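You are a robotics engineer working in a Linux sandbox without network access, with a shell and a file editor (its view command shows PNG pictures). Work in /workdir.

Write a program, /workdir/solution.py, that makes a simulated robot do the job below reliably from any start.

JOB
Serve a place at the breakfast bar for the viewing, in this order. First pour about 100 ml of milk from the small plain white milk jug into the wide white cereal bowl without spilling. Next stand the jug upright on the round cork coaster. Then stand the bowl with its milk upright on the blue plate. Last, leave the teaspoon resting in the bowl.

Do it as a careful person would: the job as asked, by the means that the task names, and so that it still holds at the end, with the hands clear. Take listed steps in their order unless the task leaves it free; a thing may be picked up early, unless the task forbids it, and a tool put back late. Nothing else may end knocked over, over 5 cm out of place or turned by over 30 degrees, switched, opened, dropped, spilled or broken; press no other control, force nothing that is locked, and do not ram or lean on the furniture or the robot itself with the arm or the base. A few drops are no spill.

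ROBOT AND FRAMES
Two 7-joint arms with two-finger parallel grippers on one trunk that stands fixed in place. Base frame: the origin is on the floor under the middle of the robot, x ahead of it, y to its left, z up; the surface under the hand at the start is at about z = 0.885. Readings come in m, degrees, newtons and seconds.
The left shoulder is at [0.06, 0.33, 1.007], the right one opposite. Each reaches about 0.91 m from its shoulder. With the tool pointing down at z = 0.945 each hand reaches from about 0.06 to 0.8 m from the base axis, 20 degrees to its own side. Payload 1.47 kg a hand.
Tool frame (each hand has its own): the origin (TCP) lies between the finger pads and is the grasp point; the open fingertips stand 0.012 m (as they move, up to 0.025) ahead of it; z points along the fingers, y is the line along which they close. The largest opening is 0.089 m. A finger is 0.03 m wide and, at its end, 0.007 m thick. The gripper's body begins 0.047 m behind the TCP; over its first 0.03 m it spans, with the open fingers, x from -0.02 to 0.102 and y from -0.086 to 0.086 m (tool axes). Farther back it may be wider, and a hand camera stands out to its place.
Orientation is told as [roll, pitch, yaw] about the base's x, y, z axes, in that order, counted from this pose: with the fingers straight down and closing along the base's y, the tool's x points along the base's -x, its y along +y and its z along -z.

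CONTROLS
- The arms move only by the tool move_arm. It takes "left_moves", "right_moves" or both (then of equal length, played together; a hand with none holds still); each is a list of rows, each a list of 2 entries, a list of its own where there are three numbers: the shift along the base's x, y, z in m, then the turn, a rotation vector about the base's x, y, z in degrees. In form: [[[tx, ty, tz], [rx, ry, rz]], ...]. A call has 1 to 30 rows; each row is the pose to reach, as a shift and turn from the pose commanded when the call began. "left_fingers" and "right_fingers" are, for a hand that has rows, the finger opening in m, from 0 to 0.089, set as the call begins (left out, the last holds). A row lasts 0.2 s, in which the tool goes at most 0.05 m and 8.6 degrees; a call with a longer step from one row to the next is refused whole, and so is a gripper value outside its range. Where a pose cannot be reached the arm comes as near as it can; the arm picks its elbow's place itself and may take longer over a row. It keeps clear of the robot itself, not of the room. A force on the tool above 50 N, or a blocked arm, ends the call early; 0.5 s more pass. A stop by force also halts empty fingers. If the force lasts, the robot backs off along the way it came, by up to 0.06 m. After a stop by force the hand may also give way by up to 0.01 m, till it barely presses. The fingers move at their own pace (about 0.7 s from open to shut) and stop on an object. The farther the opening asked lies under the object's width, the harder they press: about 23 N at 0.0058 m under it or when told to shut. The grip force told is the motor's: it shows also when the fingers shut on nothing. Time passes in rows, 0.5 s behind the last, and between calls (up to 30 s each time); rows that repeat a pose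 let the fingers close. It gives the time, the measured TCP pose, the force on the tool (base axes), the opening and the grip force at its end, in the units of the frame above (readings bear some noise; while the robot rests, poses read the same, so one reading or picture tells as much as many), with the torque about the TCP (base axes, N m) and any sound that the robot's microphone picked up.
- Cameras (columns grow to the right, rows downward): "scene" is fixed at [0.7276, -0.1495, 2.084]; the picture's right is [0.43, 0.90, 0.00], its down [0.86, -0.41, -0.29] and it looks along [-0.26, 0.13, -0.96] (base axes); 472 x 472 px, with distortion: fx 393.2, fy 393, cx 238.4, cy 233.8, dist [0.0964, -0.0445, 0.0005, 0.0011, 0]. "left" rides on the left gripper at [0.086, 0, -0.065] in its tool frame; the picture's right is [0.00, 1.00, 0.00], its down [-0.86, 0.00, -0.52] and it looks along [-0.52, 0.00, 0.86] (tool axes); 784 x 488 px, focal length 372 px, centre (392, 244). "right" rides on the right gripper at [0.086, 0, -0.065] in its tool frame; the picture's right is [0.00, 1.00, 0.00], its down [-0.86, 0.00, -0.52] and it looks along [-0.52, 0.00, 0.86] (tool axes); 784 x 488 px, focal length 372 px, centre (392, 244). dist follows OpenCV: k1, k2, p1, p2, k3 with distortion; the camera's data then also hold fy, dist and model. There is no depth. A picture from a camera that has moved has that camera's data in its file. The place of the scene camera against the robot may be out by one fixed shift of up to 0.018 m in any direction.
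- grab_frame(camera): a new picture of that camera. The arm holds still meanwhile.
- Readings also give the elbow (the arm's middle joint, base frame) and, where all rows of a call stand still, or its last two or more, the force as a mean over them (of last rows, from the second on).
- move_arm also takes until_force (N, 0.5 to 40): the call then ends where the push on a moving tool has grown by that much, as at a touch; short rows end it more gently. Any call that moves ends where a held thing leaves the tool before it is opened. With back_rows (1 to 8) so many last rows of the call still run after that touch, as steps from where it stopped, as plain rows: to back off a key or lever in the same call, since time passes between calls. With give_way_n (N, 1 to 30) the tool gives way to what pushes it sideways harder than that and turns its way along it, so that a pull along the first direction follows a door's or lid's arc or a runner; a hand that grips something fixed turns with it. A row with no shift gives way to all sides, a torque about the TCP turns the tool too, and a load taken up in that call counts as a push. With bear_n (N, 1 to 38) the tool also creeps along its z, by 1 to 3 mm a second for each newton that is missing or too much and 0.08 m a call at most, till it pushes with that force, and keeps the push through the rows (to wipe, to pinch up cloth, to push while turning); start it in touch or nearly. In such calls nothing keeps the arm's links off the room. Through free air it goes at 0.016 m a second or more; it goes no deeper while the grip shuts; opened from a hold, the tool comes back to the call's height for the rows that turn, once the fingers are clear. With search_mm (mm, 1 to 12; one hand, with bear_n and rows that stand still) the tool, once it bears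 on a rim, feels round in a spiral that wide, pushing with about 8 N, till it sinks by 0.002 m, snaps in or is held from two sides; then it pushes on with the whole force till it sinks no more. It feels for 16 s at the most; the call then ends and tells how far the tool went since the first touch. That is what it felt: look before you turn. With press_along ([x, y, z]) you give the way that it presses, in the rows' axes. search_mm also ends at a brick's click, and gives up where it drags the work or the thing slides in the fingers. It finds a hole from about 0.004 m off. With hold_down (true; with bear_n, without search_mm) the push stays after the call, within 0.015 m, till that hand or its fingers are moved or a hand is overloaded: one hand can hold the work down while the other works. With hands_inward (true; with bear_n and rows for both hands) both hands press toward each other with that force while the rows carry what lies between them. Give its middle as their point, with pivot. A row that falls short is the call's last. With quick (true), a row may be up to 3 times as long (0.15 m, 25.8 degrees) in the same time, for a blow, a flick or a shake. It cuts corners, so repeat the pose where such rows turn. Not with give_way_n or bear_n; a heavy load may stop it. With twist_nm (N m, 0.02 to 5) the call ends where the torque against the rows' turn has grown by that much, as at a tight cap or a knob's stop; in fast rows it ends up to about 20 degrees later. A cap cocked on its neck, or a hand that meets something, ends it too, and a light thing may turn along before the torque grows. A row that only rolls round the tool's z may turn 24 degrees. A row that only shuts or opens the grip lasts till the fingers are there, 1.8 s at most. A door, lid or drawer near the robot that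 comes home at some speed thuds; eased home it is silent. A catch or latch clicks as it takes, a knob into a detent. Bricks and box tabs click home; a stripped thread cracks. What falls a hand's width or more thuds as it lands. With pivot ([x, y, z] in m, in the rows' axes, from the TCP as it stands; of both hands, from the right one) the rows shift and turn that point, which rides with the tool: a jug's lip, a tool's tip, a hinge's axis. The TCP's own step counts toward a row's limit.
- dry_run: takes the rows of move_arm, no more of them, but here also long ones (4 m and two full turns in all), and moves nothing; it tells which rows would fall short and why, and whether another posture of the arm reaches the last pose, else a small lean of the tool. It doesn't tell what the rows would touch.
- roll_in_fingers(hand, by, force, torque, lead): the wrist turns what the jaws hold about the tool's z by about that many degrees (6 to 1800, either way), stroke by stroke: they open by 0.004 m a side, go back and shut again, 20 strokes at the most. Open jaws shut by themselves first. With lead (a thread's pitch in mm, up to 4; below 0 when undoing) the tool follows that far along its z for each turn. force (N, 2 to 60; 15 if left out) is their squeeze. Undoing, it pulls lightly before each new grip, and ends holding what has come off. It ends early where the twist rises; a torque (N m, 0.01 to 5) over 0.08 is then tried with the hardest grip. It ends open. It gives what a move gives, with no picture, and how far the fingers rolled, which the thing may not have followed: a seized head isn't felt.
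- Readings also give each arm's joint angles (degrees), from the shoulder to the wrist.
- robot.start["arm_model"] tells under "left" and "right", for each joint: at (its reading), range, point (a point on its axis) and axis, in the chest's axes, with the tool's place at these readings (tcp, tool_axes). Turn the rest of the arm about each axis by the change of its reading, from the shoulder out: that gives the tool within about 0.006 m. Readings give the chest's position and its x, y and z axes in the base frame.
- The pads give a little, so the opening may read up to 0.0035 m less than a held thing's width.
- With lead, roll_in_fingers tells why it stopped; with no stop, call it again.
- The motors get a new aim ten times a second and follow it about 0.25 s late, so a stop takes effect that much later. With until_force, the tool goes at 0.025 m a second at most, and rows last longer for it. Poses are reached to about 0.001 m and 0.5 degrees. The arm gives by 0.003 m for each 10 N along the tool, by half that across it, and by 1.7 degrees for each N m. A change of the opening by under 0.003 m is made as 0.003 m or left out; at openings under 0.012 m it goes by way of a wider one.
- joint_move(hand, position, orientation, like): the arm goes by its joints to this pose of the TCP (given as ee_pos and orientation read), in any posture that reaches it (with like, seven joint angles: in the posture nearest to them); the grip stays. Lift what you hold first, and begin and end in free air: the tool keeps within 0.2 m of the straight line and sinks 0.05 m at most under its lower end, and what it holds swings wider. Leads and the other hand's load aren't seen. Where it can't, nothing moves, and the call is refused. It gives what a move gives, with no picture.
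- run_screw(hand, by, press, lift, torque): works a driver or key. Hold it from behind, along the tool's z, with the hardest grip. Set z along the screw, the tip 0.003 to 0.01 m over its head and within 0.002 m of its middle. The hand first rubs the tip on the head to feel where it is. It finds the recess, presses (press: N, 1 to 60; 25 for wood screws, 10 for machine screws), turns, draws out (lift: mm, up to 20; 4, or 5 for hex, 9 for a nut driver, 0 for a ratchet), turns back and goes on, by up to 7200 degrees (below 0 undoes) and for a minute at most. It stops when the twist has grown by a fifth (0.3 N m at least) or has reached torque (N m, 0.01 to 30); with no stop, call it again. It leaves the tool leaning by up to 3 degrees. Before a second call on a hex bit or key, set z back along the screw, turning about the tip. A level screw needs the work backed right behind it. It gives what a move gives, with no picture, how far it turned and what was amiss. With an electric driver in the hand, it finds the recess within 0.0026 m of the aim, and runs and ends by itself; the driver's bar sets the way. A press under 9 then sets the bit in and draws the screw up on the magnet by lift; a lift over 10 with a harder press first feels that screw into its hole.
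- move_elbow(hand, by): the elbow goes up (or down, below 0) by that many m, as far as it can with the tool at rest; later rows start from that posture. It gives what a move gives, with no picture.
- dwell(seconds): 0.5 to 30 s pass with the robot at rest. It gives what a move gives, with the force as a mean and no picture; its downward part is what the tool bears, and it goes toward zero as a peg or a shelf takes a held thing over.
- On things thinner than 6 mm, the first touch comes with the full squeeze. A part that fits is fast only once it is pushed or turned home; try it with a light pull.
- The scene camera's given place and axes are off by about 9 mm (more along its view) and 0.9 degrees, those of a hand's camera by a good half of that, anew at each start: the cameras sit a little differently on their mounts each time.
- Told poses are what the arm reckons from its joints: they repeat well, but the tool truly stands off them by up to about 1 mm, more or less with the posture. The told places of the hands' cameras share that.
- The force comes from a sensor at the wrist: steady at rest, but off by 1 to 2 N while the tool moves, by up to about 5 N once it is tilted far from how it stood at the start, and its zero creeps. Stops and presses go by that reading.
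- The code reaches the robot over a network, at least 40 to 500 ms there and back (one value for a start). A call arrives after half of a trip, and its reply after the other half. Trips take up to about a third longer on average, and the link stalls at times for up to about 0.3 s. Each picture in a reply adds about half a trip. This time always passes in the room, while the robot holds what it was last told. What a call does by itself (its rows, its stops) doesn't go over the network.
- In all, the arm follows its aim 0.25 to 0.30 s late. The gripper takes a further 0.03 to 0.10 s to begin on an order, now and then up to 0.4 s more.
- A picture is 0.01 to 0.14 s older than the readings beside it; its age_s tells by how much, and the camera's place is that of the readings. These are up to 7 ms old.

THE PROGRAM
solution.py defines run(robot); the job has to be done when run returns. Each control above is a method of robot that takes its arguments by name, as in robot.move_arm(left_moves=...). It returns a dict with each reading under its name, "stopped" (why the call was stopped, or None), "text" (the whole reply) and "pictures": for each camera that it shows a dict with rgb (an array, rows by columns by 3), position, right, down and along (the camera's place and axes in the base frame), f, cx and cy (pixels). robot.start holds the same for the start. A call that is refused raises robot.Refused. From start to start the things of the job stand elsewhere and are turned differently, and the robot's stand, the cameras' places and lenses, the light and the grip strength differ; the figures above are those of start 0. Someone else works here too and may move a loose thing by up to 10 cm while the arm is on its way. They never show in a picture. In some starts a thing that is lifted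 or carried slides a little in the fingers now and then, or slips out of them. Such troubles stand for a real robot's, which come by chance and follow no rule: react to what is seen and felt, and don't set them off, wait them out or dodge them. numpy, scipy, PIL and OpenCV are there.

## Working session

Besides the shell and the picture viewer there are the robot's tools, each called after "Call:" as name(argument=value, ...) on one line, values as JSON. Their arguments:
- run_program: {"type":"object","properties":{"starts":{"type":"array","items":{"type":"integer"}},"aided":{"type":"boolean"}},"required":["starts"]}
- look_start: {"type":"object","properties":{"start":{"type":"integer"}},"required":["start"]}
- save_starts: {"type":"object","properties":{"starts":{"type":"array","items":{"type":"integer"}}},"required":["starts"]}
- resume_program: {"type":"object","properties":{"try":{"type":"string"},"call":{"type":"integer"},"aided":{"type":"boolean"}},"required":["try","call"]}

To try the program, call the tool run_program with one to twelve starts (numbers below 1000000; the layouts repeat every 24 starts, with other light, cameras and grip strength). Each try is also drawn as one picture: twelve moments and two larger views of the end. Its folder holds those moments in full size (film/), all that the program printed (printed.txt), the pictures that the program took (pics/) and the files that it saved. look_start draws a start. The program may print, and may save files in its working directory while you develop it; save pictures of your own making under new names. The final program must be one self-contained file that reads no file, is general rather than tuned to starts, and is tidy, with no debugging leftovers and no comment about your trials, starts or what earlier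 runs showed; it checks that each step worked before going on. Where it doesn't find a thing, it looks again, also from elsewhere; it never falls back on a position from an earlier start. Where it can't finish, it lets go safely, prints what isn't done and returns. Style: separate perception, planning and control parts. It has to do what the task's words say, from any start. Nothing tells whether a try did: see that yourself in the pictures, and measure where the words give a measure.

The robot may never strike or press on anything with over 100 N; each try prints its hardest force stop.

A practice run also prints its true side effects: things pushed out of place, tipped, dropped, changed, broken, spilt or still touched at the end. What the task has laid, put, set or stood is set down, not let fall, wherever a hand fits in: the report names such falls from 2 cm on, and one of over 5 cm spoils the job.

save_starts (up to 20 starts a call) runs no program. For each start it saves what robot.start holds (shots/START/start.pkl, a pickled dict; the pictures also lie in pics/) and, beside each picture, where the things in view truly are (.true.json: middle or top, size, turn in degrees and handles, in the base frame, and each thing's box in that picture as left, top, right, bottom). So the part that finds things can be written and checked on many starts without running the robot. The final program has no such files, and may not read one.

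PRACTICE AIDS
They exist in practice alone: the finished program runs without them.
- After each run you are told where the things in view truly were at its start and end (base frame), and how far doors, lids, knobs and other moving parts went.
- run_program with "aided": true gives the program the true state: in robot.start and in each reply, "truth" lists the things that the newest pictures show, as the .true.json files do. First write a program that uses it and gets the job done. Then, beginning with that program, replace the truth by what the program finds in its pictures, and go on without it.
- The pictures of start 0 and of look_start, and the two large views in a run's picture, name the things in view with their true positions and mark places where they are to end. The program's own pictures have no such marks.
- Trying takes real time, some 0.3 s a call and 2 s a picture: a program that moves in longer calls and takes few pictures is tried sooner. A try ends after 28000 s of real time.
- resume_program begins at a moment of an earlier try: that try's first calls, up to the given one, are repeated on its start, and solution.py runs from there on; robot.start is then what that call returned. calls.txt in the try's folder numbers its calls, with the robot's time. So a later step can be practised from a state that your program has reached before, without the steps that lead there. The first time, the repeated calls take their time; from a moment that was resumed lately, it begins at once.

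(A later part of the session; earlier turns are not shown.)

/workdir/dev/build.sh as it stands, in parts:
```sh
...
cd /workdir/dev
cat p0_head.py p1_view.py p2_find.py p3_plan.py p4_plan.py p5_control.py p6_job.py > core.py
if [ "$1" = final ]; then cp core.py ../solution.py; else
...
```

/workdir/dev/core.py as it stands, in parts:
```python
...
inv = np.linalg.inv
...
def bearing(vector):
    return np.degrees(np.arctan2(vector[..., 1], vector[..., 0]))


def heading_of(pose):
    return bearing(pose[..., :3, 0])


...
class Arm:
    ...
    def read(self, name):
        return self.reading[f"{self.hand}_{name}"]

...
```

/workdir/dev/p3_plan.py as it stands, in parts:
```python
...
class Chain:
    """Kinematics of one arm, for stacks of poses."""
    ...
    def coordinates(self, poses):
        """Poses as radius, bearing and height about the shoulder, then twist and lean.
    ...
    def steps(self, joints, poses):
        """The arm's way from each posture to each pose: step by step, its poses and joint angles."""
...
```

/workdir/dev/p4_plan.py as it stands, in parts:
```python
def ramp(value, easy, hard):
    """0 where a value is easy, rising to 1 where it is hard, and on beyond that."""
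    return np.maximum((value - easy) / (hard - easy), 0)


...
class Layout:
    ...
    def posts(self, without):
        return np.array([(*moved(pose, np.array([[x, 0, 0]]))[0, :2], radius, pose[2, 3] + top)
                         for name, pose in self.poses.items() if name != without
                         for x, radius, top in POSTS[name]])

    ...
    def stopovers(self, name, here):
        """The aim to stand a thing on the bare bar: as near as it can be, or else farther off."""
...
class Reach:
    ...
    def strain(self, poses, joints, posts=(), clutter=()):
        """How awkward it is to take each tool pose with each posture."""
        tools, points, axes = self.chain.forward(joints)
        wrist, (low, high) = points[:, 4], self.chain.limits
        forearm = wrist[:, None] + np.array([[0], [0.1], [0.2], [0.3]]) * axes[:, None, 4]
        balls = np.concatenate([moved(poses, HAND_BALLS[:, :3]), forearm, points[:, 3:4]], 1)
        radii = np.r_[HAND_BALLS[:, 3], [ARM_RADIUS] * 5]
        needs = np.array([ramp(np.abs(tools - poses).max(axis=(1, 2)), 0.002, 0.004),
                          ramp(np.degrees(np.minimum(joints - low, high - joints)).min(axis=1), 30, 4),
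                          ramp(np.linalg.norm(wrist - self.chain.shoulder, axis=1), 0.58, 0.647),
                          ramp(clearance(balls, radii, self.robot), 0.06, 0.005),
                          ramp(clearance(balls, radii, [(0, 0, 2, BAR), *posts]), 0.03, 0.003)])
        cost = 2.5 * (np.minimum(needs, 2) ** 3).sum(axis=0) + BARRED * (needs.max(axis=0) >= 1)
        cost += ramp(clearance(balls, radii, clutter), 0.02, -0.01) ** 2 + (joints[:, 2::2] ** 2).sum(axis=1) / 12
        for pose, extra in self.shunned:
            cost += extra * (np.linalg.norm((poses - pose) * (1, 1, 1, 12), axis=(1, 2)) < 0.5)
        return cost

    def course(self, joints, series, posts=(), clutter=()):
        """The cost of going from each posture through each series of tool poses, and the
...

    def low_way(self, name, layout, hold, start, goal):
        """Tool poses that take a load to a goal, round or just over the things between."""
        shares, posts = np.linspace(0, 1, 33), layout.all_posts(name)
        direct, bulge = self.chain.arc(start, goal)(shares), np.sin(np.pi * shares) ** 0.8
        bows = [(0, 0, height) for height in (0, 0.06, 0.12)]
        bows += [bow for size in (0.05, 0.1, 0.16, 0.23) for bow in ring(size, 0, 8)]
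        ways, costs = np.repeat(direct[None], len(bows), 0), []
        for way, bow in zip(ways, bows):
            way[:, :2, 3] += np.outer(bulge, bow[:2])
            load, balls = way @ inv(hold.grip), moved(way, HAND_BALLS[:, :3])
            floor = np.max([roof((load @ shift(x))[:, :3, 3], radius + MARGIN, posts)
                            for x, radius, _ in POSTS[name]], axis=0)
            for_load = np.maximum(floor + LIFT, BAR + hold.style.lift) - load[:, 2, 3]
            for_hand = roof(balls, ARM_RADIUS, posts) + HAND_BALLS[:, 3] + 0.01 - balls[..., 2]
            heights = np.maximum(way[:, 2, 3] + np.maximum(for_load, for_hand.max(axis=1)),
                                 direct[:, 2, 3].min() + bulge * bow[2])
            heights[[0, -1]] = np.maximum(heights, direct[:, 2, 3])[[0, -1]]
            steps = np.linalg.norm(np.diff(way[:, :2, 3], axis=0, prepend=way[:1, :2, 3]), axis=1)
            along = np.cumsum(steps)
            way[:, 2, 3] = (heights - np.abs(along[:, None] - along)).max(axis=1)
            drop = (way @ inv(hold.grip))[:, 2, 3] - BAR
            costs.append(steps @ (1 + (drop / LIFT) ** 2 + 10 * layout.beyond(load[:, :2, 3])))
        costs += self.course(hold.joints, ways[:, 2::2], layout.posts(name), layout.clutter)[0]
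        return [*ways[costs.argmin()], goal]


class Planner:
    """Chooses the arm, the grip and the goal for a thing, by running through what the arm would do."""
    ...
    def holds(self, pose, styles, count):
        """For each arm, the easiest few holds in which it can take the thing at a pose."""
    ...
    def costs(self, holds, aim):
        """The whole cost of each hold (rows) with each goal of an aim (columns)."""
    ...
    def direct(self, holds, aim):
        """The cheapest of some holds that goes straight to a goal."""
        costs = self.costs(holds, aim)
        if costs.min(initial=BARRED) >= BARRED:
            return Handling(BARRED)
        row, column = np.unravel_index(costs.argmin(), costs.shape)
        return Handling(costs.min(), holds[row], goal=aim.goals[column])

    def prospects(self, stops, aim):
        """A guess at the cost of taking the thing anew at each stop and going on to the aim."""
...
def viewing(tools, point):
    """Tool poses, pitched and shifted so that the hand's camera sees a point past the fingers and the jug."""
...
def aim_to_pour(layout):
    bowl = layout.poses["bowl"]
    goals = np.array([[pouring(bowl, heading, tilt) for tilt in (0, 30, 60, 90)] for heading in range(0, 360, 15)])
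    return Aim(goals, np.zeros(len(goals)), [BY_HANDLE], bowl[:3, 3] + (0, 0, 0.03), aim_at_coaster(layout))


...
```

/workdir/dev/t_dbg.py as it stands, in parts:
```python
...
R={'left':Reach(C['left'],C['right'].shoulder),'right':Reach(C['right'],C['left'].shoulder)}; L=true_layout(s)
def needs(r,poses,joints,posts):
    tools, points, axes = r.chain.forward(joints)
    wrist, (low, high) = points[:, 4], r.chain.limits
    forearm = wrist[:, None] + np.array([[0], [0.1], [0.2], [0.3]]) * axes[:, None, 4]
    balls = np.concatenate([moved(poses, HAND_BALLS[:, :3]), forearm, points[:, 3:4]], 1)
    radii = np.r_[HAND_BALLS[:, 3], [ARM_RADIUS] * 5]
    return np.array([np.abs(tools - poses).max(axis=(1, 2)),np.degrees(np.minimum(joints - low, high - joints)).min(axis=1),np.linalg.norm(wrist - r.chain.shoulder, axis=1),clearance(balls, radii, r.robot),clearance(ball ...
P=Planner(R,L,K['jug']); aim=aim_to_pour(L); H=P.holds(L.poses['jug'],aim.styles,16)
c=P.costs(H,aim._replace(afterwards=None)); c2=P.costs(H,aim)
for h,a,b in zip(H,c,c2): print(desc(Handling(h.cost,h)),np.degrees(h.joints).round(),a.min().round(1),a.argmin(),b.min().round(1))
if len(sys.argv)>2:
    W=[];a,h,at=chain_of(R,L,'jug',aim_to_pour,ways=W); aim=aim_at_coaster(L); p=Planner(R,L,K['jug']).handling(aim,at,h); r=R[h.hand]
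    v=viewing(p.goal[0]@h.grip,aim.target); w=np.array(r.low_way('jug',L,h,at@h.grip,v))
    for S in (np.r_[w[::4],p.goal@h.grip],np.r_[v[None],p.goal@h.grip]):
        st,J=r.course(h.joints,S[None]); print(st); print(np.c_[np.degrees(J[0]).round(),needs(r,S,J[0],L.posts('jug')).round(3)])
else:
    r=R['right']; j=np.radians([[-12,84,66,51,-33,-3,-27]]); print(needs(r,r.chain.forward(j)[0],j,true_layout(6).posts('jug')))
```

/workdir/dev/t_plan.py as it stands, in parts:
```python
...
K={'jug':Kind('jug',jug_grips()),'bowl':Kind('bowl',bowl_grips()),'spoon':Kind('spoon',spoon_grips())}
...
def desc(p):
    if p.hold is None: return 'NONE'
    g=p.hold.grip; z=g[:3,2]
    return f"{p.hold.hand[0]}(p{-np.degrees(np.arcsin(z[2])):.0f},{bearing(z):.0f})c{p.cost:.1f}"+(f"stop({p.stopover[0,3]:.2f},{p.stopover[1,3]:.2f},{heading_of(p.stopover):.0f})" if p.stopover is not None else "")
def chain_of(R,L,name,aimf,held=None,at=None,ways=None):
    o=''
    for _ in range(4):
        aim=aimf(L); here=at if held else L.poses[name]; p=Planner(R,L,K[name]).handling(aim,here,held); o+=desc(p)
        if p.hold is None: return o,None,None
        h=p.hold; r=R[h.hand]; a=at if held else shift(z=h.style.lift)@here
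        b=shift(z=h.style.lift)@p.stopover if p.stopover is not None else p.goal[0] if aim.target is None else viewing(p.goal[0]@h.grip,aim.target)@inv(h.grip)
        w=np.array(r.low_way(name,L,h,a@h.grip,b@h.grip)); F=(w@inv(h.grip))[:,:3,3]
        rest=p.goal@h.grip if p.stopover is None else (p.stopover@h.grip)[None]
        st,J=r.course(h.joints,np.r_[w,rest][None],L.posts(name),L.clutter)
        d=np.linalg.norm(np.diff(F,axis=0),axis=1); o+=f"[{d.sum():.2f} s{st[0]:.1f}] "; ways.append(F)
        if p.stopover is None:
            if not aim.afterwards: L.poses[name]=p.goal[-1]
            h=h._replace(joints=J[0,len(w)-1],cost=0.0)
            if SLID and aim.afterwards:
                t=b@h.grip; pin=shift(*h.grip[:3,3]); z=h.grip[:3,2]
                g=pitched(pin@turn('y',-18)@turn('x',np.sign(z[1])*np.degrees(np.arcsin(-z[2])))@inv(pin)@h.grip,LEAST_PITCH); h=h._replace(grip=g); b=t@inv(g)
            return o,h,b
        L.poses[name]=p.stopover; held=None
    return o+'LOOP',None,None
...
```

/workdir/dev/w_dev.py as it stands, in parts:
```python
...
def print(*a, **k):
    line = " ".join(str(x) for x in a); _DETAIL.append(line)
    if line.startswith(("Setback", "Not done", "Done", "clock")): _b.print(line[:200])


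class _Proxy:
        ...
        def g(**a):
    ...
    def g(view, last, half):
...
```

```bash
cd /workdir/dev; python3 - <<'E'
s=open('p4_plan.py').read()
s=s.replace("needs = np.array([ramp(np.abs(tools - poses).max(axis=(1, 2)), 0.002, 0.004),","needs = np.array([ramp(np.linalg.norm((tools - poses) * (0.2, 0.2, 0.2, 1), axis=(1, 2)), 0.002, 0.004),")
s=s.replace('''    def low_way(self, name, layout, hold, start, goal):
        """Tool poses that take a load to a goal, round or just over the things between."""''','''    def low_way(self, name, layout, hold, start, goal, onward):
        """Tool poses that take a load to a goal, round or just over the things between,
        and leave the arm in a posture to go on through further poses."""''')
s=s.replace('''        costs += self.course(hold.joints, ways[:, 2::2], layout.posts(name), layout.clutter)[0]
''','''        obstacles = layout.posts(name), layout.clutter
        strain, postures = self.course(hold.joints, ways[:, 2::2], *obstacles)
        costs += strain + self.course(postures[:, -1], np.tile([goal, *onward], (len(ways), 1, 1, 1)), *obstacles)[0]
''')
open('p4_plan.py','w').write(s)
s=open('t_plan.py').read()
s=s.replace("""        w=np.array(r.low_way(name,L,h,a@h.grip,b@h.grip)); F=(w@inv(h.grip))[:,:3,3]
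        rest=p.goal@h.grip if p.stopover is None else (p.stopover@h.grip)[None]
""","""        rest=p.goal@h.grip if p.stopover is None else (p.stopover@h.grip)[None]
        w=np.array(r.low_way(name,L,h,a@h.grip,b@h.grip,rest)); F=(w@inv(h.grip))[:,:3,3]
""")
open('t_plan.py','w').write(s)
E
export OMP_NUM_THREADS=1 OPENBLAS_NUM_THREADS=1; time SLID=1 python3 t_plan.py a.png | sort -n
```

```text
0 l(p24,-90)c3.8[0.31 s2.1]  |CO l(p11,-90)c2.0[0.31 s2.0]  |B r(p70,-60)c0.2[0.45 s0.2]  |S l(p90,180)c0.6[0.48 s0.5]  4s
1 r(p24,90)c7.9[0.51 s1.6]  |CO r(p11,90)c3.8[0.40 s3.0]  |B r(p70,-40)c0.3[0.45 s0.2]  |S l(p90,180)c1.5[0.52 s1.0]  4s
2 r(p24,90)c5.3[0.68 s2.0]  |CO r(p11,90)c5.0[0.23 s4.5]  |B r(p70,80)c0.2[0.39 s0.2]  |S l(p90,180)c0.9[0.38 s0.7]  2s
3 l(p18,90)c6.3[0.58 s1.8]  |CO l(p11,90)c5.6[0.27 s3.6]  |B r(p70,-60)c0.2[0.31 s0.1]  |S l(p90,180)c1.2[0.58 s1.0]  3s
4 r(p33,160)c11.1stop(0.74,-0.16,-135)[0.20 s1.2] l(p18,90)c3.0[0.61 s1.6]  |CO l(p11,90)c1.0[0.34 s1.0]  |B l(p70,-120)c0.3[0.39 s0.2]  |S l(p75,180)c2.0[0.37 s1.7]  11s
5 l(p18,90)c3.7[0.64 s2.0]  |CO l(p11,90)c1.9[0.34 s2.0]  |B r(p70,-60)c0.2[0.31 s0.2]  |S l(p90,180)c0.9[0.43 s0.7]  3s
6 l(p33,140)c12.9stop(0.78,0.06,-120)[0.16 s0.5] l(p18,90)c4.7[0.61 s1.4]  |CO l(p11,90)c3.2[0.43 s2.9]  |B l(p70,-100)c0.3[0.40 s0.2]  |S l(p90,180)c1.2[0.50 s0.7]  8s
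7 l(p33,-140)c12.2stop(0.80,0.08,75)[0.42 s2.3] l(p24,-90)c4.0[0.50 s1.8]  |CO l(p11,-90)c8.6stop(0.46,-0.08,-75)[0.11 s2.7] l(p24,90)c2.1[0.29 s0.9]  |B l(p70,-140)c0.3[0.46 s0.2]  |S l(p75,0)c1.3[0.38 s0.4]  14s
8 l(p18,90)c2.7[0.64 s1.6]  |CO l(p11,90)c1.0[0.29 s1.0]  |B r(p70,-40)c0.2[0.33 s0.2]  |S l(p90,180)c1.9[0.55 s1.3]  3s
9 l(p43,0)c12.2stop(0.76,0.02,-45)[0.12 s0.5] l(p18,90)c7.6[0.70 s2.3]  |CO l(p11,90)c11.1stop(0.60,-0.30,-105)[0.39 s1.7] r(p24,90)c4.1[0.17 s1.5]  |B r(p70,-80)c0.3[0.44 s0.2]  |S l(p90,180)c0.5[0.40 s0.5]  14s
10 NONE |CO r(p18,-90)c5.2[0.29 s1.5]  |B r(p70,-80)c0.3[0.43 s0.2]  |S l(p90,180)c0.7[0.31 s0.6]  13s
11 NONE |CO r(p43,-160)c7.8stop(0.62,-0.16,-120)[0.21 s0.5] l(p24,90)c1.5[0.18 s0.4]  |B r(p70,-100)c0.3[0.36 s0.2]  |S l(p90,180)c1.0[0.56 s0.8]  16s
12 l(p24,-90)c12.7[0.49 s3.8]  |CO NONE |B l(p70,-0)c0.2[0.34 s0.1]  |S l(p75,0)c1.3[0.35 s0.4]  10s
13 l(p43,0)c7.2stop(0.78,0.04,-45)[0.00 s0.3] l(p18,90)c3.1[0.62 s1.7]  |CO l(p11,90)c1.8[0.34 s1.8]  |B r(p70,-40)c0.2[0.36 s0.2]  |S l(p90,180)c0.5[0.41 s0.5]  10s
14 l(p43,0)c9.5stop(0.85,0.07,-15)[0.03 s0.4] r(p24,90)c5.4[0.87 s2.1]  |CO r(p11,90)c1.6[0.36 s1.7]  |B r(p70,-60)c0.2[0.49 s0.2]  |S l(p90,180)c0.8[0.54 s0.7]  14s
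15 l(p18,90)c5.5[0.51 s1.8]  |CO l(p11,90)c1.8[0.46 s1.8]  |B l(p70,-0)c0.3[0.45 s0.3]  |S l(p90,180)c1.1[0.43 s0.8]  2s
16 NONE |CO l(p43,180)c7.3stop(0.78,0.10,120)[0.01 s0.5] l(p18,-90)c2.6[0.19 s1.7]  |B l(p70,-120)c0.3[0.37 s0.2]  |S l(p75,0)c1.3[0.33 s0.4]  18s
17 l(p18,90)c3.5[0.80 s2.3]  |CO l(p11,90)c1.5[0.58 s1.5]  |B l(p70,-120)c0.2[0.29 s0.2]  |S l(p90,180)c0.7[0.27 s0.6]  2s
18 l(p33,-20)c8.8stop(0.82,-0.04,15)[0.15 s0.8] l(p24,-90)c2.6[0.33 s0.9]  |CO l(p11,-90)c0.9[0.31 s0.9]  |B r(p70,60)c0.2[0.44 s0.2]  |S l(p90,180)c1.3[0.52 s0.9]  9s
19 NONE |CO r(p33,-20)c8.4stop(0.84,-0.14,75)[0.01 s0.3] r(p12,-90)c3.2[0.26 s1.4]  |B r(p70,-120)c0.3[0.46 s0.3]  |S l(p90,180)c1.3[0.54 s1.1]  10s
20 r(p33,180)c12.4stop(0.76,-0.02,-105)[0.14 s1.3] l(p18,90)c5.3[0.63 s1.9]  |CO l(p11,90)c5.1[0.20 s3.1]  |B r(p70,-60)c0.2[0.40 s0.2]  |S l(p90,180)c0.7[0.43 s0.5]  11s
21 l(p33,20)c13.3stop(0.74,-0.06,-60)[0.13 s0.5] l(p24,90)c6.6[0.61 s3.1]  |CO l(p11,90)c2.9[0.25 s2.9]  |B r(p70,-120)c0.3[0.46 s0.3]  |S l(p90,180)c0.7[0.52 s0.6]  16s
22 l(p24,90)c11.2[0.58 s1.3]  |CO NONE |B r(p70,-80)c0.2[0.44 s0.2]  |S l(p90,180)c1.1[0.38 s0.6]  3s
23 r(p33,-140)c22.2stop(0.68,-0.22,75)[0.20 s0.9] l(p24,-90)c13.7[0.60 s2.9]  |CO NONE |B l(p70,-120)c0.3[0.44 s0.2]  |S l(p70,-136)c2.7[0.40 s1.3]  15s
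real	1m49.997s
user	3m30.870s
sys	0m2.150s
```

View /workdir/pics/a.png

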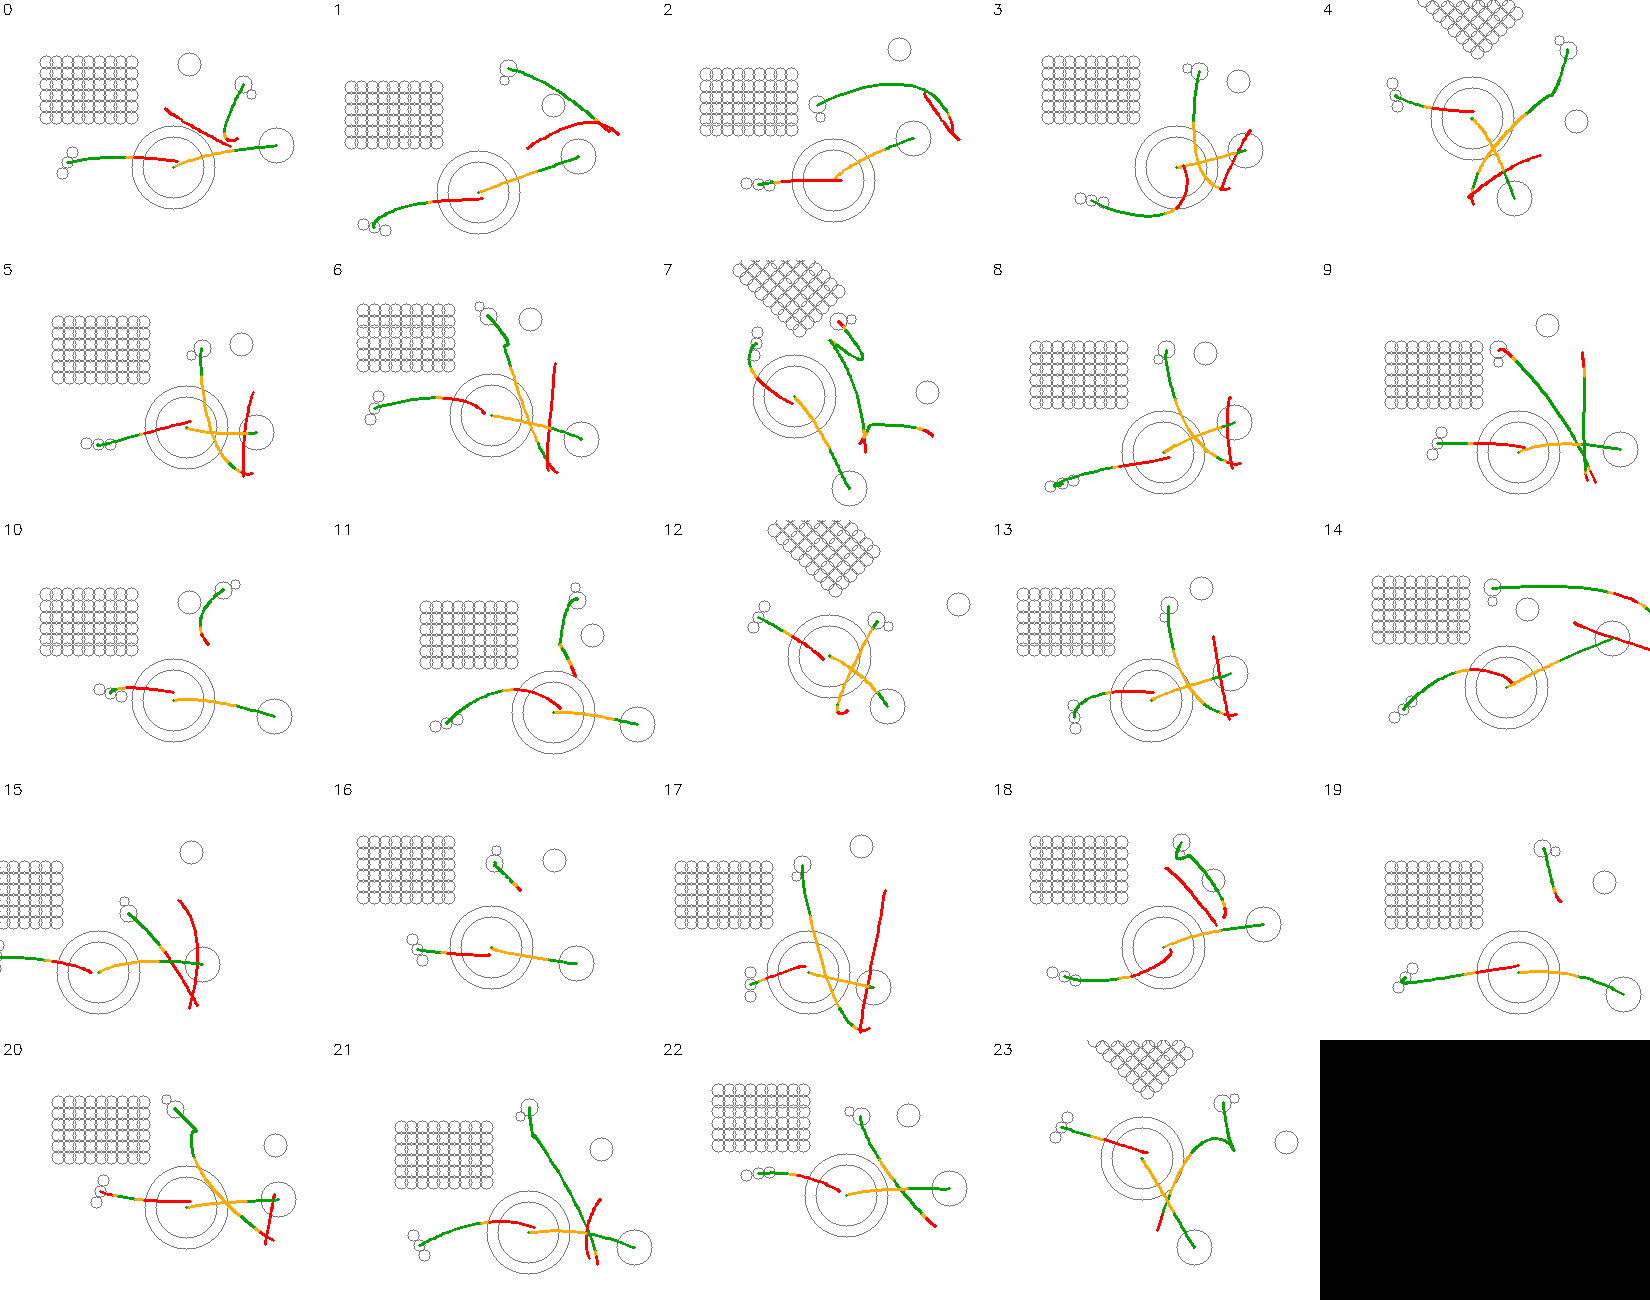

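```bash
cd /workdir/dev; python3 - <<'E'
s=open('t_dbg.py').read()
s=s[:s.index("P=Planner(")]+'''P=Planner(R,L,K['jug']); aim=aim_to_pour(L)
# static pour feasibility
for hand in ('right','left'):
  r=R[hand]
  for style,grip,_ in K['jug'].grips[:6:3]:
    S=aim.goals@grip; S=np.hstack([viewing(S[:,:1],aim.target),S]); out=[]
    for seed in Chain.SEEDS:
        J=r.chain.postures(S[:,1],seed); c,_=r.course(J,S[:,1:],*P.obstacles); c2,_=r.course(J,S[:,:1],*P.obstacles); out.append([c,c2])
    out=np.array(out); tw=r.chain.coordinates(S[:,1])[:,3]
    print(hand,round(bearing(grip[:3,2])),' '.join(f"{t:.0f}:{a:.0f}/{b:.0f}" for t,a,b in zip(tw,out[:,0].min(0),out.max(1).min(0)) if a<100))
so=L.stopovers('jug',L.poses['jug']); stops=so.goals[:,0]; H=P.holds(L.poses['jug'],so.styles,16); c=P.costs(H,so).min(0); g=P.prospects(stops,aim)
print(np.sort(c+g)[:12].round(1))
for k in np.argsort(c)[:60]:
    if c[k]>100: break
    d=P.direct(P.holds(stops[k],aim.styles,4),aim)
    if d.cost<100 or g[k]<5: print(stops[k][:2,3].round(2),round(heading_of(stops[k])),round(c[k],1),round(g[k],1),desc(d))
'''
open('t_dbg2.py','w').write(s)
E
export OMP_NUM_THREADS=1 OPENBLAS_NUM_THREADS=1; (python3 t_dbg2.py 10 > /tmp/o10 &) ; python3 t_dbg2.py 19 | head -40; sleep 5; head -40 /tmp/o10
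```

```text
right 90 158:1/1 176:1/1 133:1/1
right -90 -174:1/1 -155:1/2 -128:1/1
left 90 -25:1/1
left -90 
[4.  4.3 4.5 4.7 4.7 4.8 4.8 4.9 5.  5.  5.1 5.1]
[ 0.85 -0.13] 75 2.2 3.7 NONE
[ 0.84 -0.14] 75 2.2 3.1 NONE
[ 0.84 -0.14] 75 2.2 3.1 NONE
[ 0.84 -0.14] 75 2.2 3.1 NONE
[ 0.85 -0.13] 45 2.6 2.3 NONE
[ 0.84 -0.14] 45 2.9 2.2 NONE
[ 0.84 -0.14] 45 2.9 2.2 NONE
[ 0.84 -0.14] 45 2.9 2.2 NONE
[ 0.74 -0.14] 75 3.0 1.0 NONE
[ 0.74 -0.14] 90 3.0 2.6 NONE
[ 0.85 -0.13] 30 3.1 2.1 NONE
[ 0.84 -0.14] 30 3.1 1.9 NONE
[ 0.84 -0.14] 30 3.1 1.9 NONE
[ 0.84 -0.14] 30 3.1 1.9 NONE
[ 0.85 -0.13] 15 3.3 4.4 NONE
[ 0.84 -0.14] 15 3.3 3.6 NONE
[ 0.84 -0.14] 15 3.3 3.6 NONE
[ 0.84 -0.14] 15 3.3 3.6 NONE
[ 0.74 -0.14] 60 3.3 1.0 NONE
[ 0.84 -0.14] 0 3.5 3.0 NONE
[ 0.84 -0.14] 0 3.5 3.0 NONE
[ 0.84 -0.14] 0 3.5 3.0 NONE
[0.7 0. ] 90 3.5 1.2 NONE
[ 0.68 -0.24] 75 3.5 2.2 NONE
[0.7  0.02] 90 3.6 1.3 NONE
[0.7 0. ] 105 3.6 1.1 NONE
[0.7 0. ] 75 3.6 1.7 NONE
[0.7  0.02] 105 3.7 1.1 NONE
[ 0.74 -0.14] 45 3.8 1.5 NONE
[ 0.68 -0.24] 60 3.8 0.8 NONE
[ 0.78 -0.24] 105 3.9 0.6 NONE
[0.7  0.02] 75 3.9 1.7 NONE
[ 0.74 -0.14] 30 3.9 1.1 r(p24,-90)c21.0
[ 0.6  -0.16] 90 4.0 1.1 NONE
[ 0.6  -0.16] 75 4.0 1.2 NONE
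right 90 126:1/1 151:1/1 170:1/1
right -90 -146:1/1 -120:1/1
left 90 -46:1/1 -33:1/1 -19:1/1 -5:2/2 11:2/105
left -90 -62:1/1 -44:1/1
[3.5 3.5 3.5 4.4 4.4 5.2 5.3 5.4 5.4 5.4 5.5 5.6]
[ 0.82 -0.14] 120 2.9 0.7 NONE
[ 0.82 -0.14] 120 2.9 0.7 NONE
[ 0.82 -0.14] 120 2.9 0.7 NONE
[ 0.66 -0.2 ] 120 3.0 100.0 r(p12,-90)c6.7
[ 0.84 -0.14] 120 3.2 1.2 NONE
[0.66 0.1 ] 120 3.6 0.8 NONE
[ 0.66 -0.06] 120 3.6 2.2 NONE
[ 0.66 -0.04] 120 3.8 1.4 NONE
[ 0.82 -0.14] 150 4.3 2.9 NONE
[ 0.82 -0.14] 150 4.3 2.9 NONE
[ 0.82 -0.14] 150 4.3 2.9 NONE
[ 0.7  -0.14] 90 4.4 1.1 NONE
[ 0.66 -0.06] 105 4.6 0.7 NONE
[ 0.84 -0.14] 75 4.6 3.7 NONE
[ 0.7  -0.14] 75 4.6 0.8 NONE
[ 0.66 -0.04] 105 4.6 0.7 NONE
[ 0.66 -0.2 ] 90 4.7 2.1 NONE
[ 0.62 -0.16] 105 4.7 2.2 NONE
[ 0.66 -0.06] 90 4.7 0.8 r(p24,-90)c7.5
[ 0.66 -0.04] 90 4.8 0.9 NONE
[ 0.66 -0.2 ] 75 4.8 0.8 NONE
```

```bash
cd /workdir/dev; python3 - <<'E'
s=open('t_dbg.py').read()
s=s[:s.index("P=Planner(")]+'''P=Planner(R,L,K['jug']); aim=aim_to_pour(L); r=R['right']; print(L.poses['bowl'][:2,3])
for style,grip,_ in K['jug'].grips[:6:3]:
  S=aim.goals@grip
  for seed in Chain.SEEDS[[0,3]]:
    J=r.chain.postures(S[:,0],seed); co=r.chain.coordinates(S[:,0]); J0=J.copy(); N=[needs(r,S[:,0],J,L.posts('jug'))]
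    for k in (1,2,3):
        for p,J in r.chain.steps(J,S[:,k]): N.append(needs(r,p,J,L.posts('jug')))
    N=np.array(N)
    print('skew',round(bearing(grip[:3,2])))
    for i in range(0,24,2): print(f"tw{co[i,3]:5.0f} r{co[i,0]:.2f}",np.degrees(J0[i]).round().astype(int),np.degrees(J[i]).round().astype(int),f"miss{N[:,i,0].max():.3f} lim{N[:,i,1].min():.0f} wr{N[:,i,2].max():.2f}",N[:,i,3:6].min(0).round(2))
'''
open('t_dbg3.py','w').write(s)
E
python3 t_dbg3.py 10
```

```text
[ 0.336 -0.338]
skew 90
tw   95 r0.12 [ 10 -78 -65 154   9 103 -94] [ 43 -26 -81 131  36 120 -39] miss0.000 lim27 wr0.38 [-0.    0.04  0.05]
tw  151 r0.17 [  23  -11  -69  126   12  127 -159] [ 24  26 -61 105  17 154 -97] miss0.000 lim16 wr0.49 [0.11 0.08 0.05]
tw -175 r0.25 [-57  15  27 104  -4 135 175] [108 -64 -96  96  13 147 -15] miss0.533 lim0 wr0.52 [-0.03 -0.05  0.05]
tw -150 r0.32 [-42  27  33  89 -24 140 172] [127 -75 -91  87  13 163  -3] miss0.138 lim0 wr0.57 [-0.03 -0.05  0.05]
tw -129 r0.38 [-25  31  35  86 -43 137 155] [140 -84 -87  92  31 174  24] miss0.288 lim0 wr0.58 [-0.03 -0.05  0.05]
tw -109 r0.42 [-16  26  40  96 -57 127 143] [ 139  -54 -109   55 -175  -95  128] miss1.778 lim0 wr0.65 [0.02 0.05 0.05]
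tw  -89 r0.43 [-17  15  52 113 -64 112 136] [-47 -84  74 151 -15  53 175] miss0.146 lim0 wr0.46 [-0.01  0.05  0.04]
tw  -70 r0.41 [-32 -23  68 135 -54  72 120] [-20 -88  61 172 -25  29 175] miss0.044 lim0 wr0.36 [0.03 0.04 0.02]
tw  -50 r0.37 [-13 -62  56 161 -33  32  93] [  32 -116   45  181  -21   34  145] miss0.214 lim0 wr0.24 [-0.03 -0.03  0.05]
tw  -28 r0.31 [ 25 -91  41 181 -12  25  58] [ -19 -116  -29  181   14   39   61] miss0.198 lim0 wr0.13 [-0.04 -0.03  0.05]
tw   -2 r0.23 [  39 -116    6  181   -2   68    5] [-32 -79 -31 180  61  80 -11] miss0.363 lim0 wr0.14 [-0.03 -0.02  0.05]
tw   35 r0.16 [ -25 -116  -64  179    8   95  -61] [ 15 -65 -63 157  35  84 -14] miss0.047 lim0 wr0.26 [-0.03 -0.05  0.05]
skew 90
tw   95 r0.12 [ -56    1   -6  147 -153  -95   14] [ -80   30   52  123 -143  -95  131] miss0.241 lim0 wr0.42 [-0.   -0.06  0.02]
tw  151 r0.17 [ -76   23   34  121 -168  -95   21] [ -73   70   87  102 -164  -95  172] miss0.275 lim0 wr0.50 [ 0.11 -0.06  0.02]
tw -175 r0.25 [ -5  44 -43  91 175 -95 -31] [ 166 -116   -3   86  175  -95  -94] miss0.643 lim0 wr0.58 [-0.02 -0.06 -0.06]
tw -150 r0.32 [  0  57 -41  62 168 -95 -48] [ 152  -30 -140   91  -24  157  -93] miss0.415 lim0 wr0.61 [0.02 0.06 0.05]
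tw -129 r0.38 [ 10  62 -36  50 155 -95 -59] [ 142  -44 -104   98  -45  165  -91] miss0.366 lim0 wr0.63 [-0.01  0.05  0.05]
tw -109 r0.42 [ 24  53 -26  65 141 -95 -58] [ 175 -116    7   66  175  -95  -70] miss1.356 lim0 wr0.65 [-0.01 -0.06 -0.06]
tw  -89 r0.43 [ 37  39 -14  87 127 -95 -51] [ 63  17 -25 131 111 -95  56] miss0.010 lim0 wr0.55 [ 0.13 -0.06 -0.06]
tw  -70 r0.41 [ 51  23  -8 114 114 -84 -43] [ 60  -1  -7 155  94 -92  64] miss0.000 lim3 wr0.46 [ 0.1  -0.06 -0.06]
tw  -50 r0.37 [ 60   3   3 142 102 -77 -36] [ 58 -27   5 179  77 -81  63] miss0.000 lim2 wr0.33 [ 0.   -0.06 -0.06]
tw  -28 r0.31 [ 65 -25  19 168  99 -64 -38] [ 65 -99   4 181  95 -47  -1] miss0.109 lim0 wr0.20 [-0.04 -0.06  0.01]
tw   -2 r0.23 [  45 -116   16  181    4   69    6] [-27 -83 -35 180  57  75  -8] miss0.365 lim0 wr0.14 [-0.03 -0.03  0.05]
tw   35 r0.16 [ -31  -32  -39  169 -141  -84   40] [ -29    6  -21  147 -124  -95  111] miss0.211 lim0 wr0.31 [-0.03 -0.06  0.05]
skew -90
tw  -88 r0.12 [-11 -84  65 157  -7 101  89] [-43 -34  78 135 -36 114  33] miss0.000 lim24 wr0.37 [-0.01  0.04  0.03]
tw  -30 r0.16 [  30 -116   62  181  -13   97   61] [-12 -63  59 160 -39  84  16] miss0.072 lim0 wr0.24 [-0.03 -0.04  0.05]
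tw    5 r0.24 [ -53 -116  -16  181    5   64  -14] [ 31 -86  28 181 -63  78   6] miss0.264 lim0 wr0.14 [-0.03 -0.02  0.05]
tw   31 r0.32 [-22 -86 -44 181  14  23 -62] [  18 -116   39  181    5   39  -71] miss0.267 lim0 wr0.13 [-0.04 -0.03  0.05]
tw   52 r0.38 [ 12 -59 -57 158  35  35 -96] [ -20 -112  -47  181   19   23 -151] miss0.179 lim0 wr0.25 [-0.03 -0.01  0.05]
tw   72 r0.42 [  29  -17  -69  133   57   78 -123] [  20  -87  -63  170   23   32 -175] miss0.049 lim0 wr0.38 [0.04 0.04 0.05]
tw   92 r0.43 [  13   16  -50  110   64  114 -137] [  46  -84  -74  148   14   56 -175] miss0.175 lim0 wr0.47 [0.13 0.04 0.05]
tw  111 r0.42 [  13   27  -39   94   55  129 -144] [-149  -51  119   50  175  -95 -121] miss1.698 lim0 wr0.65 [0.01 0.04 0.04]
tw  131 r0.38 [  24   31  -34   86   42  138 -157] [-175  -39  175   43  175  -95  -64] miss1.567 lim0 wr0.65 [0.02 0.07 0.03]
tw  153 r0.32 [  40   27  -33   90   22  140 -174] [-129  -75   91   88  -13  162    2] miss0.145 lim0 wr0.56 [-0.03 -0.05  0.05]
tw  178 r0.24 [  55   13  -26  106    2  134 -175] [-108  -67   94   98  -14  144   11] miss0.735 lim0 wr0.52 [-0.03 -0.05  0.05]
tw -146 r0.16 [-28 -21  71 129 -12 124 148] [-27  25  62 107 -20 153  93] miss0.000 lim25 wr0.48 [0.1  0.09 0.05]
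skew -90
tw  -88 r0.12 [ 50  -1  11 150 152 -95 -15] [  72   25  -43  126  140  -95 -125] miss0.234 lim0 wr0.41 [-0.01 -0.06 -0.06]
tw  -30 r0.16 [ 26 -38  41 171 140 -80 -46] [  21    5   27  149  122  -95 -111] miss0.190 lim0 wr0.30 [-0.03 -0.06 -0.06]
tw    5 r0.24 [ -72 -116  -42  181  -10   77  -15] [ 27 -89  32 181 -60  74   4] miss0.482 lim0 wr0.13 [-0.03 -0.03  0.05]
tw   31 r0.32 [-67 -20 -17 166 -98 -67  36] [-71 -91  -5 181 -88 -52 -11] miss0.137 lim0 wr0.21 [-0.04 -0.06  0.05]
tw   52 r0.38 [ -62    6   -1  139 -104  -78   36] [-61 -23  -4 176 -79 -83 -64] miss0.000 lim5 wr0.35 [ 0.02 -0.06  0.05]
tw   72 r0.42 [ -53   25    9  111 -116  -85   44] [-64   1   9 152 -96 -93 -63] miss0.000 lim2 wr0.47 [ 0.1  -0.06  0.05]
tw   92 r0.43 [ -39   40   15   85 -128  -95   52] [ -67   19   28  128 -114  -95  -55] miss0.016 lim0 wr0.56 [ 0.13 -0.06  0.05]
tw  111 r0.42 [ -26   54   28   62 -143  -95   59] [-175  -32  175   56  175  -95  -60] miss1.134 lim0 wr0.65 [-0.01 -0.06 -0.06]
tw  131 r0.38 [ -11   62   36   49 -156  -95   59] [-153  -31  121   99   46  155  106] miss0.391 lim0 wr0.63 [0.04 0.07 0.04]
tw  153 r0.32 [  -3   56   41   65 -169  -95   46] [-154  -30  141   90   21  157   91] miss0.401 lim0 wr0.61 [0.01 0.05 0.04]
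tw  178 r0.24 [   3   42   43   94 -175  -95   29] [-162 -116   11   88 -175  -95  101] miss0.591 lim0 wr0.56 [-0.02 -0.06 -0.05]
tw -146 r0.16 [ 72  20 -31 124 166 -95 -20] [  72   68  -85  104  163  -95 -170] miss0.262 lim0 wr0.49 [ 0.1  -0.06 -0.06]
```

```bash
cd /workdir/dev; ls -la; cat build.sh; wc -l p*.py w_dev.py
```

```text
total 388
drwxr-xr-x 5 agent agent  4096 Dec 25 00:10 .
drwxr-xr-x 7 agent agent  4096 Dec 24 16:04 ..
-rwxr-xr-x 1 agent agent   672 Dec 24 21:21 build.sh
-rw-r--r-- 1 agent agent 76073 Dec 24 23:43 core.py
-rw-r--r-- 1 agent agent  3226 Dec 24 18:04 ds.py
-rw-r--r-- 1 agent agent  1752 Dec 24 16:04 ex1.py
-rw-r--r-- 1 agent agent  1613 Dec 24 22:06 ex10.py
-rw-r--r-- 1 agent agent  1164 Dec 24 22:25 ex11.py
-rw-r--r-- 1 agent agent  2345 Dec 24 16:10 ex2.py
-rw-r--r-- 1 agent agent  1647 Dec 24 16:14 ex3.py
-rw-r--r-- 1 agent agent  2859 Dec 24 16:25 ex4.py
-rw-r--r-- 1 agent agent  1591 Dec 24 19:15 ex5.py
-rw-r--r-- 1 agent agent  1411 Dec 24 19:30 ex6.py
-rw-r--r-- 1 agent agent  1503 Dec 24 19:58 ex7.py
-rw-r--r-- 1 agent agent   448 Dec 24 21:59 ex8.py
-rw-r--r-- 1 agent agent  1805 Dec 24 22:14 ex9.py
-rw-r--r-- 1 agent agent  2377 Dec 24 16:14 exlib.py
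-rw-r--r-- 1 agent agent  1837 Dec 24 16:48 fingerfit.py
-rw-r--r-- 1 agent agent  1999 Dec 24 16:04 kin.py
-rw-r--r-- 1 agent agent    92 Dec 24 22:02 mk.sh
-rw-r--r-- 1 agent agent  1629 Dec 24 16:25 model9.py
-rw-r--r-- 1 agent agent   542 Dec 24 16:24 mos.py
drwxr-xr-x 2 agent agent  4096 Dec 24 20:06 old
drwxr-xr-x 2 agent agent  4096 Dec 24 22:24 old2
drwxr-xr-x 2 agent agent  4096 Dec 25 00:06 old3
-rw-r--r-- 1 agent agent  9044 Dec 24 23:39 p0_head.py
-rw-r--r-- 1 agent agent 10717 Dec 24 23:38 p1_view.py
-rw-r--r-- 1 agent agent 12532 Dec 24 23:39 p2_find.py
-rw-r--r-- 1 agent agent  7212 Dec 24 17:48 p2_old.py.txt
-rw-r--r-- 1 agent agent  6781 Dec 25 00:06 p3_plan.py
-rw-r--r-- 1 agent agent 18648 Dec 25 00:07 p4_plan.py
-rw-r--r-- 1 agent agent  5024 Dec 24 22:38 p5_control.py
-rw-r--r-- 1 agent agent 17537 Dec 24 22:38 p6_job.py
-rw-r--r-- 1 agent agent  1379 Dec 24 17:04 t_chain.py
-rw-r--r-- 1 agent agent  1792 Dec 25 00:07 t_dbg.py
-rw-r--r-- 1 agent agent  1939 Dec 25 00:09 t_dbg2.py
-rw-r--r-- 1 agent agent  1646 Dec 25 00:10 t_dbg3.py
-rw-r--r-- 1 agent agent   604 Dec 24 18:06 t_false.py
-rw-r--r-- 1 agent agent  2570 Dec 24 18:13 t_find.py
-rw-r--r-- 1 agent agent  1242 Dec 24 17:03 t_grips.py
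-rw-r--r-- 1 agent agent  1422 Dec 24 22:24 t_h.py
-rw-r--r-- 1 agent agent  1467 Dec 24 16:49 t_hand.py
-rw-r--r-- 1 agent agent   960 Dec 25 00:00 t_j.py
-rw-r--r-- 1 agent agent  1004 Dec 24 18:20 t_map.py
-rw-r--r-- 1 agent agent  1049 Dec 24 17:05 t_milk0.py
-rw-r--r-- 1 agent agent  2038 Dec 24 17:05 t_milk1.py
-rw-r--r-- 1 agent agent  2739 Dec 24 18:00 t_model.py
-rw-r--r-- 1 agent agent  2740 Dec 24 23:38 t_model2.py
-rw-r--r-- 1 agent agent   798 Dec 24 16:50 t_pl.py
-rw-r--r-- 1 agent agent  3835 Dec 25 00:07 t_plan.py
-rw-r--r-- 1 agent agent   628 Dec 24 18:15 t_refit.py
-rw-r--r-- 1 agent agent   957 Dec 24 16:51 t_scene.py
-rw-r--r-- 1 agent agent   861 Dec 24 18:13 t_show.py
-rw-r--r-- 1 agent agent   640 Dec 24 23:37 t_side.py
-rw-r--r-- 1 agent agent  2771 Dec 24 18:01 t_sp.py
-rw-r--r-- 1 agent agent  1205 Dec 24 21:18 t_stay.py
-rw-r--r-- 1 agent agent   861 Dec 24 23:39 t_w.py
-rw-r--r-- 1 agent agent  1319 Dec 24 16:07 util.py
-rw-r--r-- 1 agent agent 10377 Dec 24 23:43 w_dev.py
#!/bin/bash
# build.sh truth|survey|dev|weigh|final
cd /workdir/dev
cat p0_head.py p1_view.py p2_find.py p3_plan.py p4_plan.py p5_control.py p6_job.py > core.py
if [ "$1" = final ]; then cp core.py ../solution.py; else
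 { cat core.py; echo; echo "USE_TRUTH = $([ $1 = truth -o $1 = survey ] && echo True || echo False)"; echo "SURVEY_ONLY = $([ $1 = survey ] && echo True || echo False)"; echo "WEIGH = $([ $1 = weigh ] && echo True || echo False)"; echo "DUMP = $([ $1 = dump ] && echo True || echo False)"; cat w_dev.py; } > ../solution.py; fi
python3 -c "import sys; sys.dont_write_bytecode=True; sys.path.insert(0,'/workdir'); import solution" && wc -l ../solution.py
  222 p0_head.py
  214 p1_view.py
  232 p2_find.py
  117 p3_plan.py
  345 p4_plan.py
  123 p5_control.py
  407 p6_job.py
  218 w_dev.py
 1878 total
```

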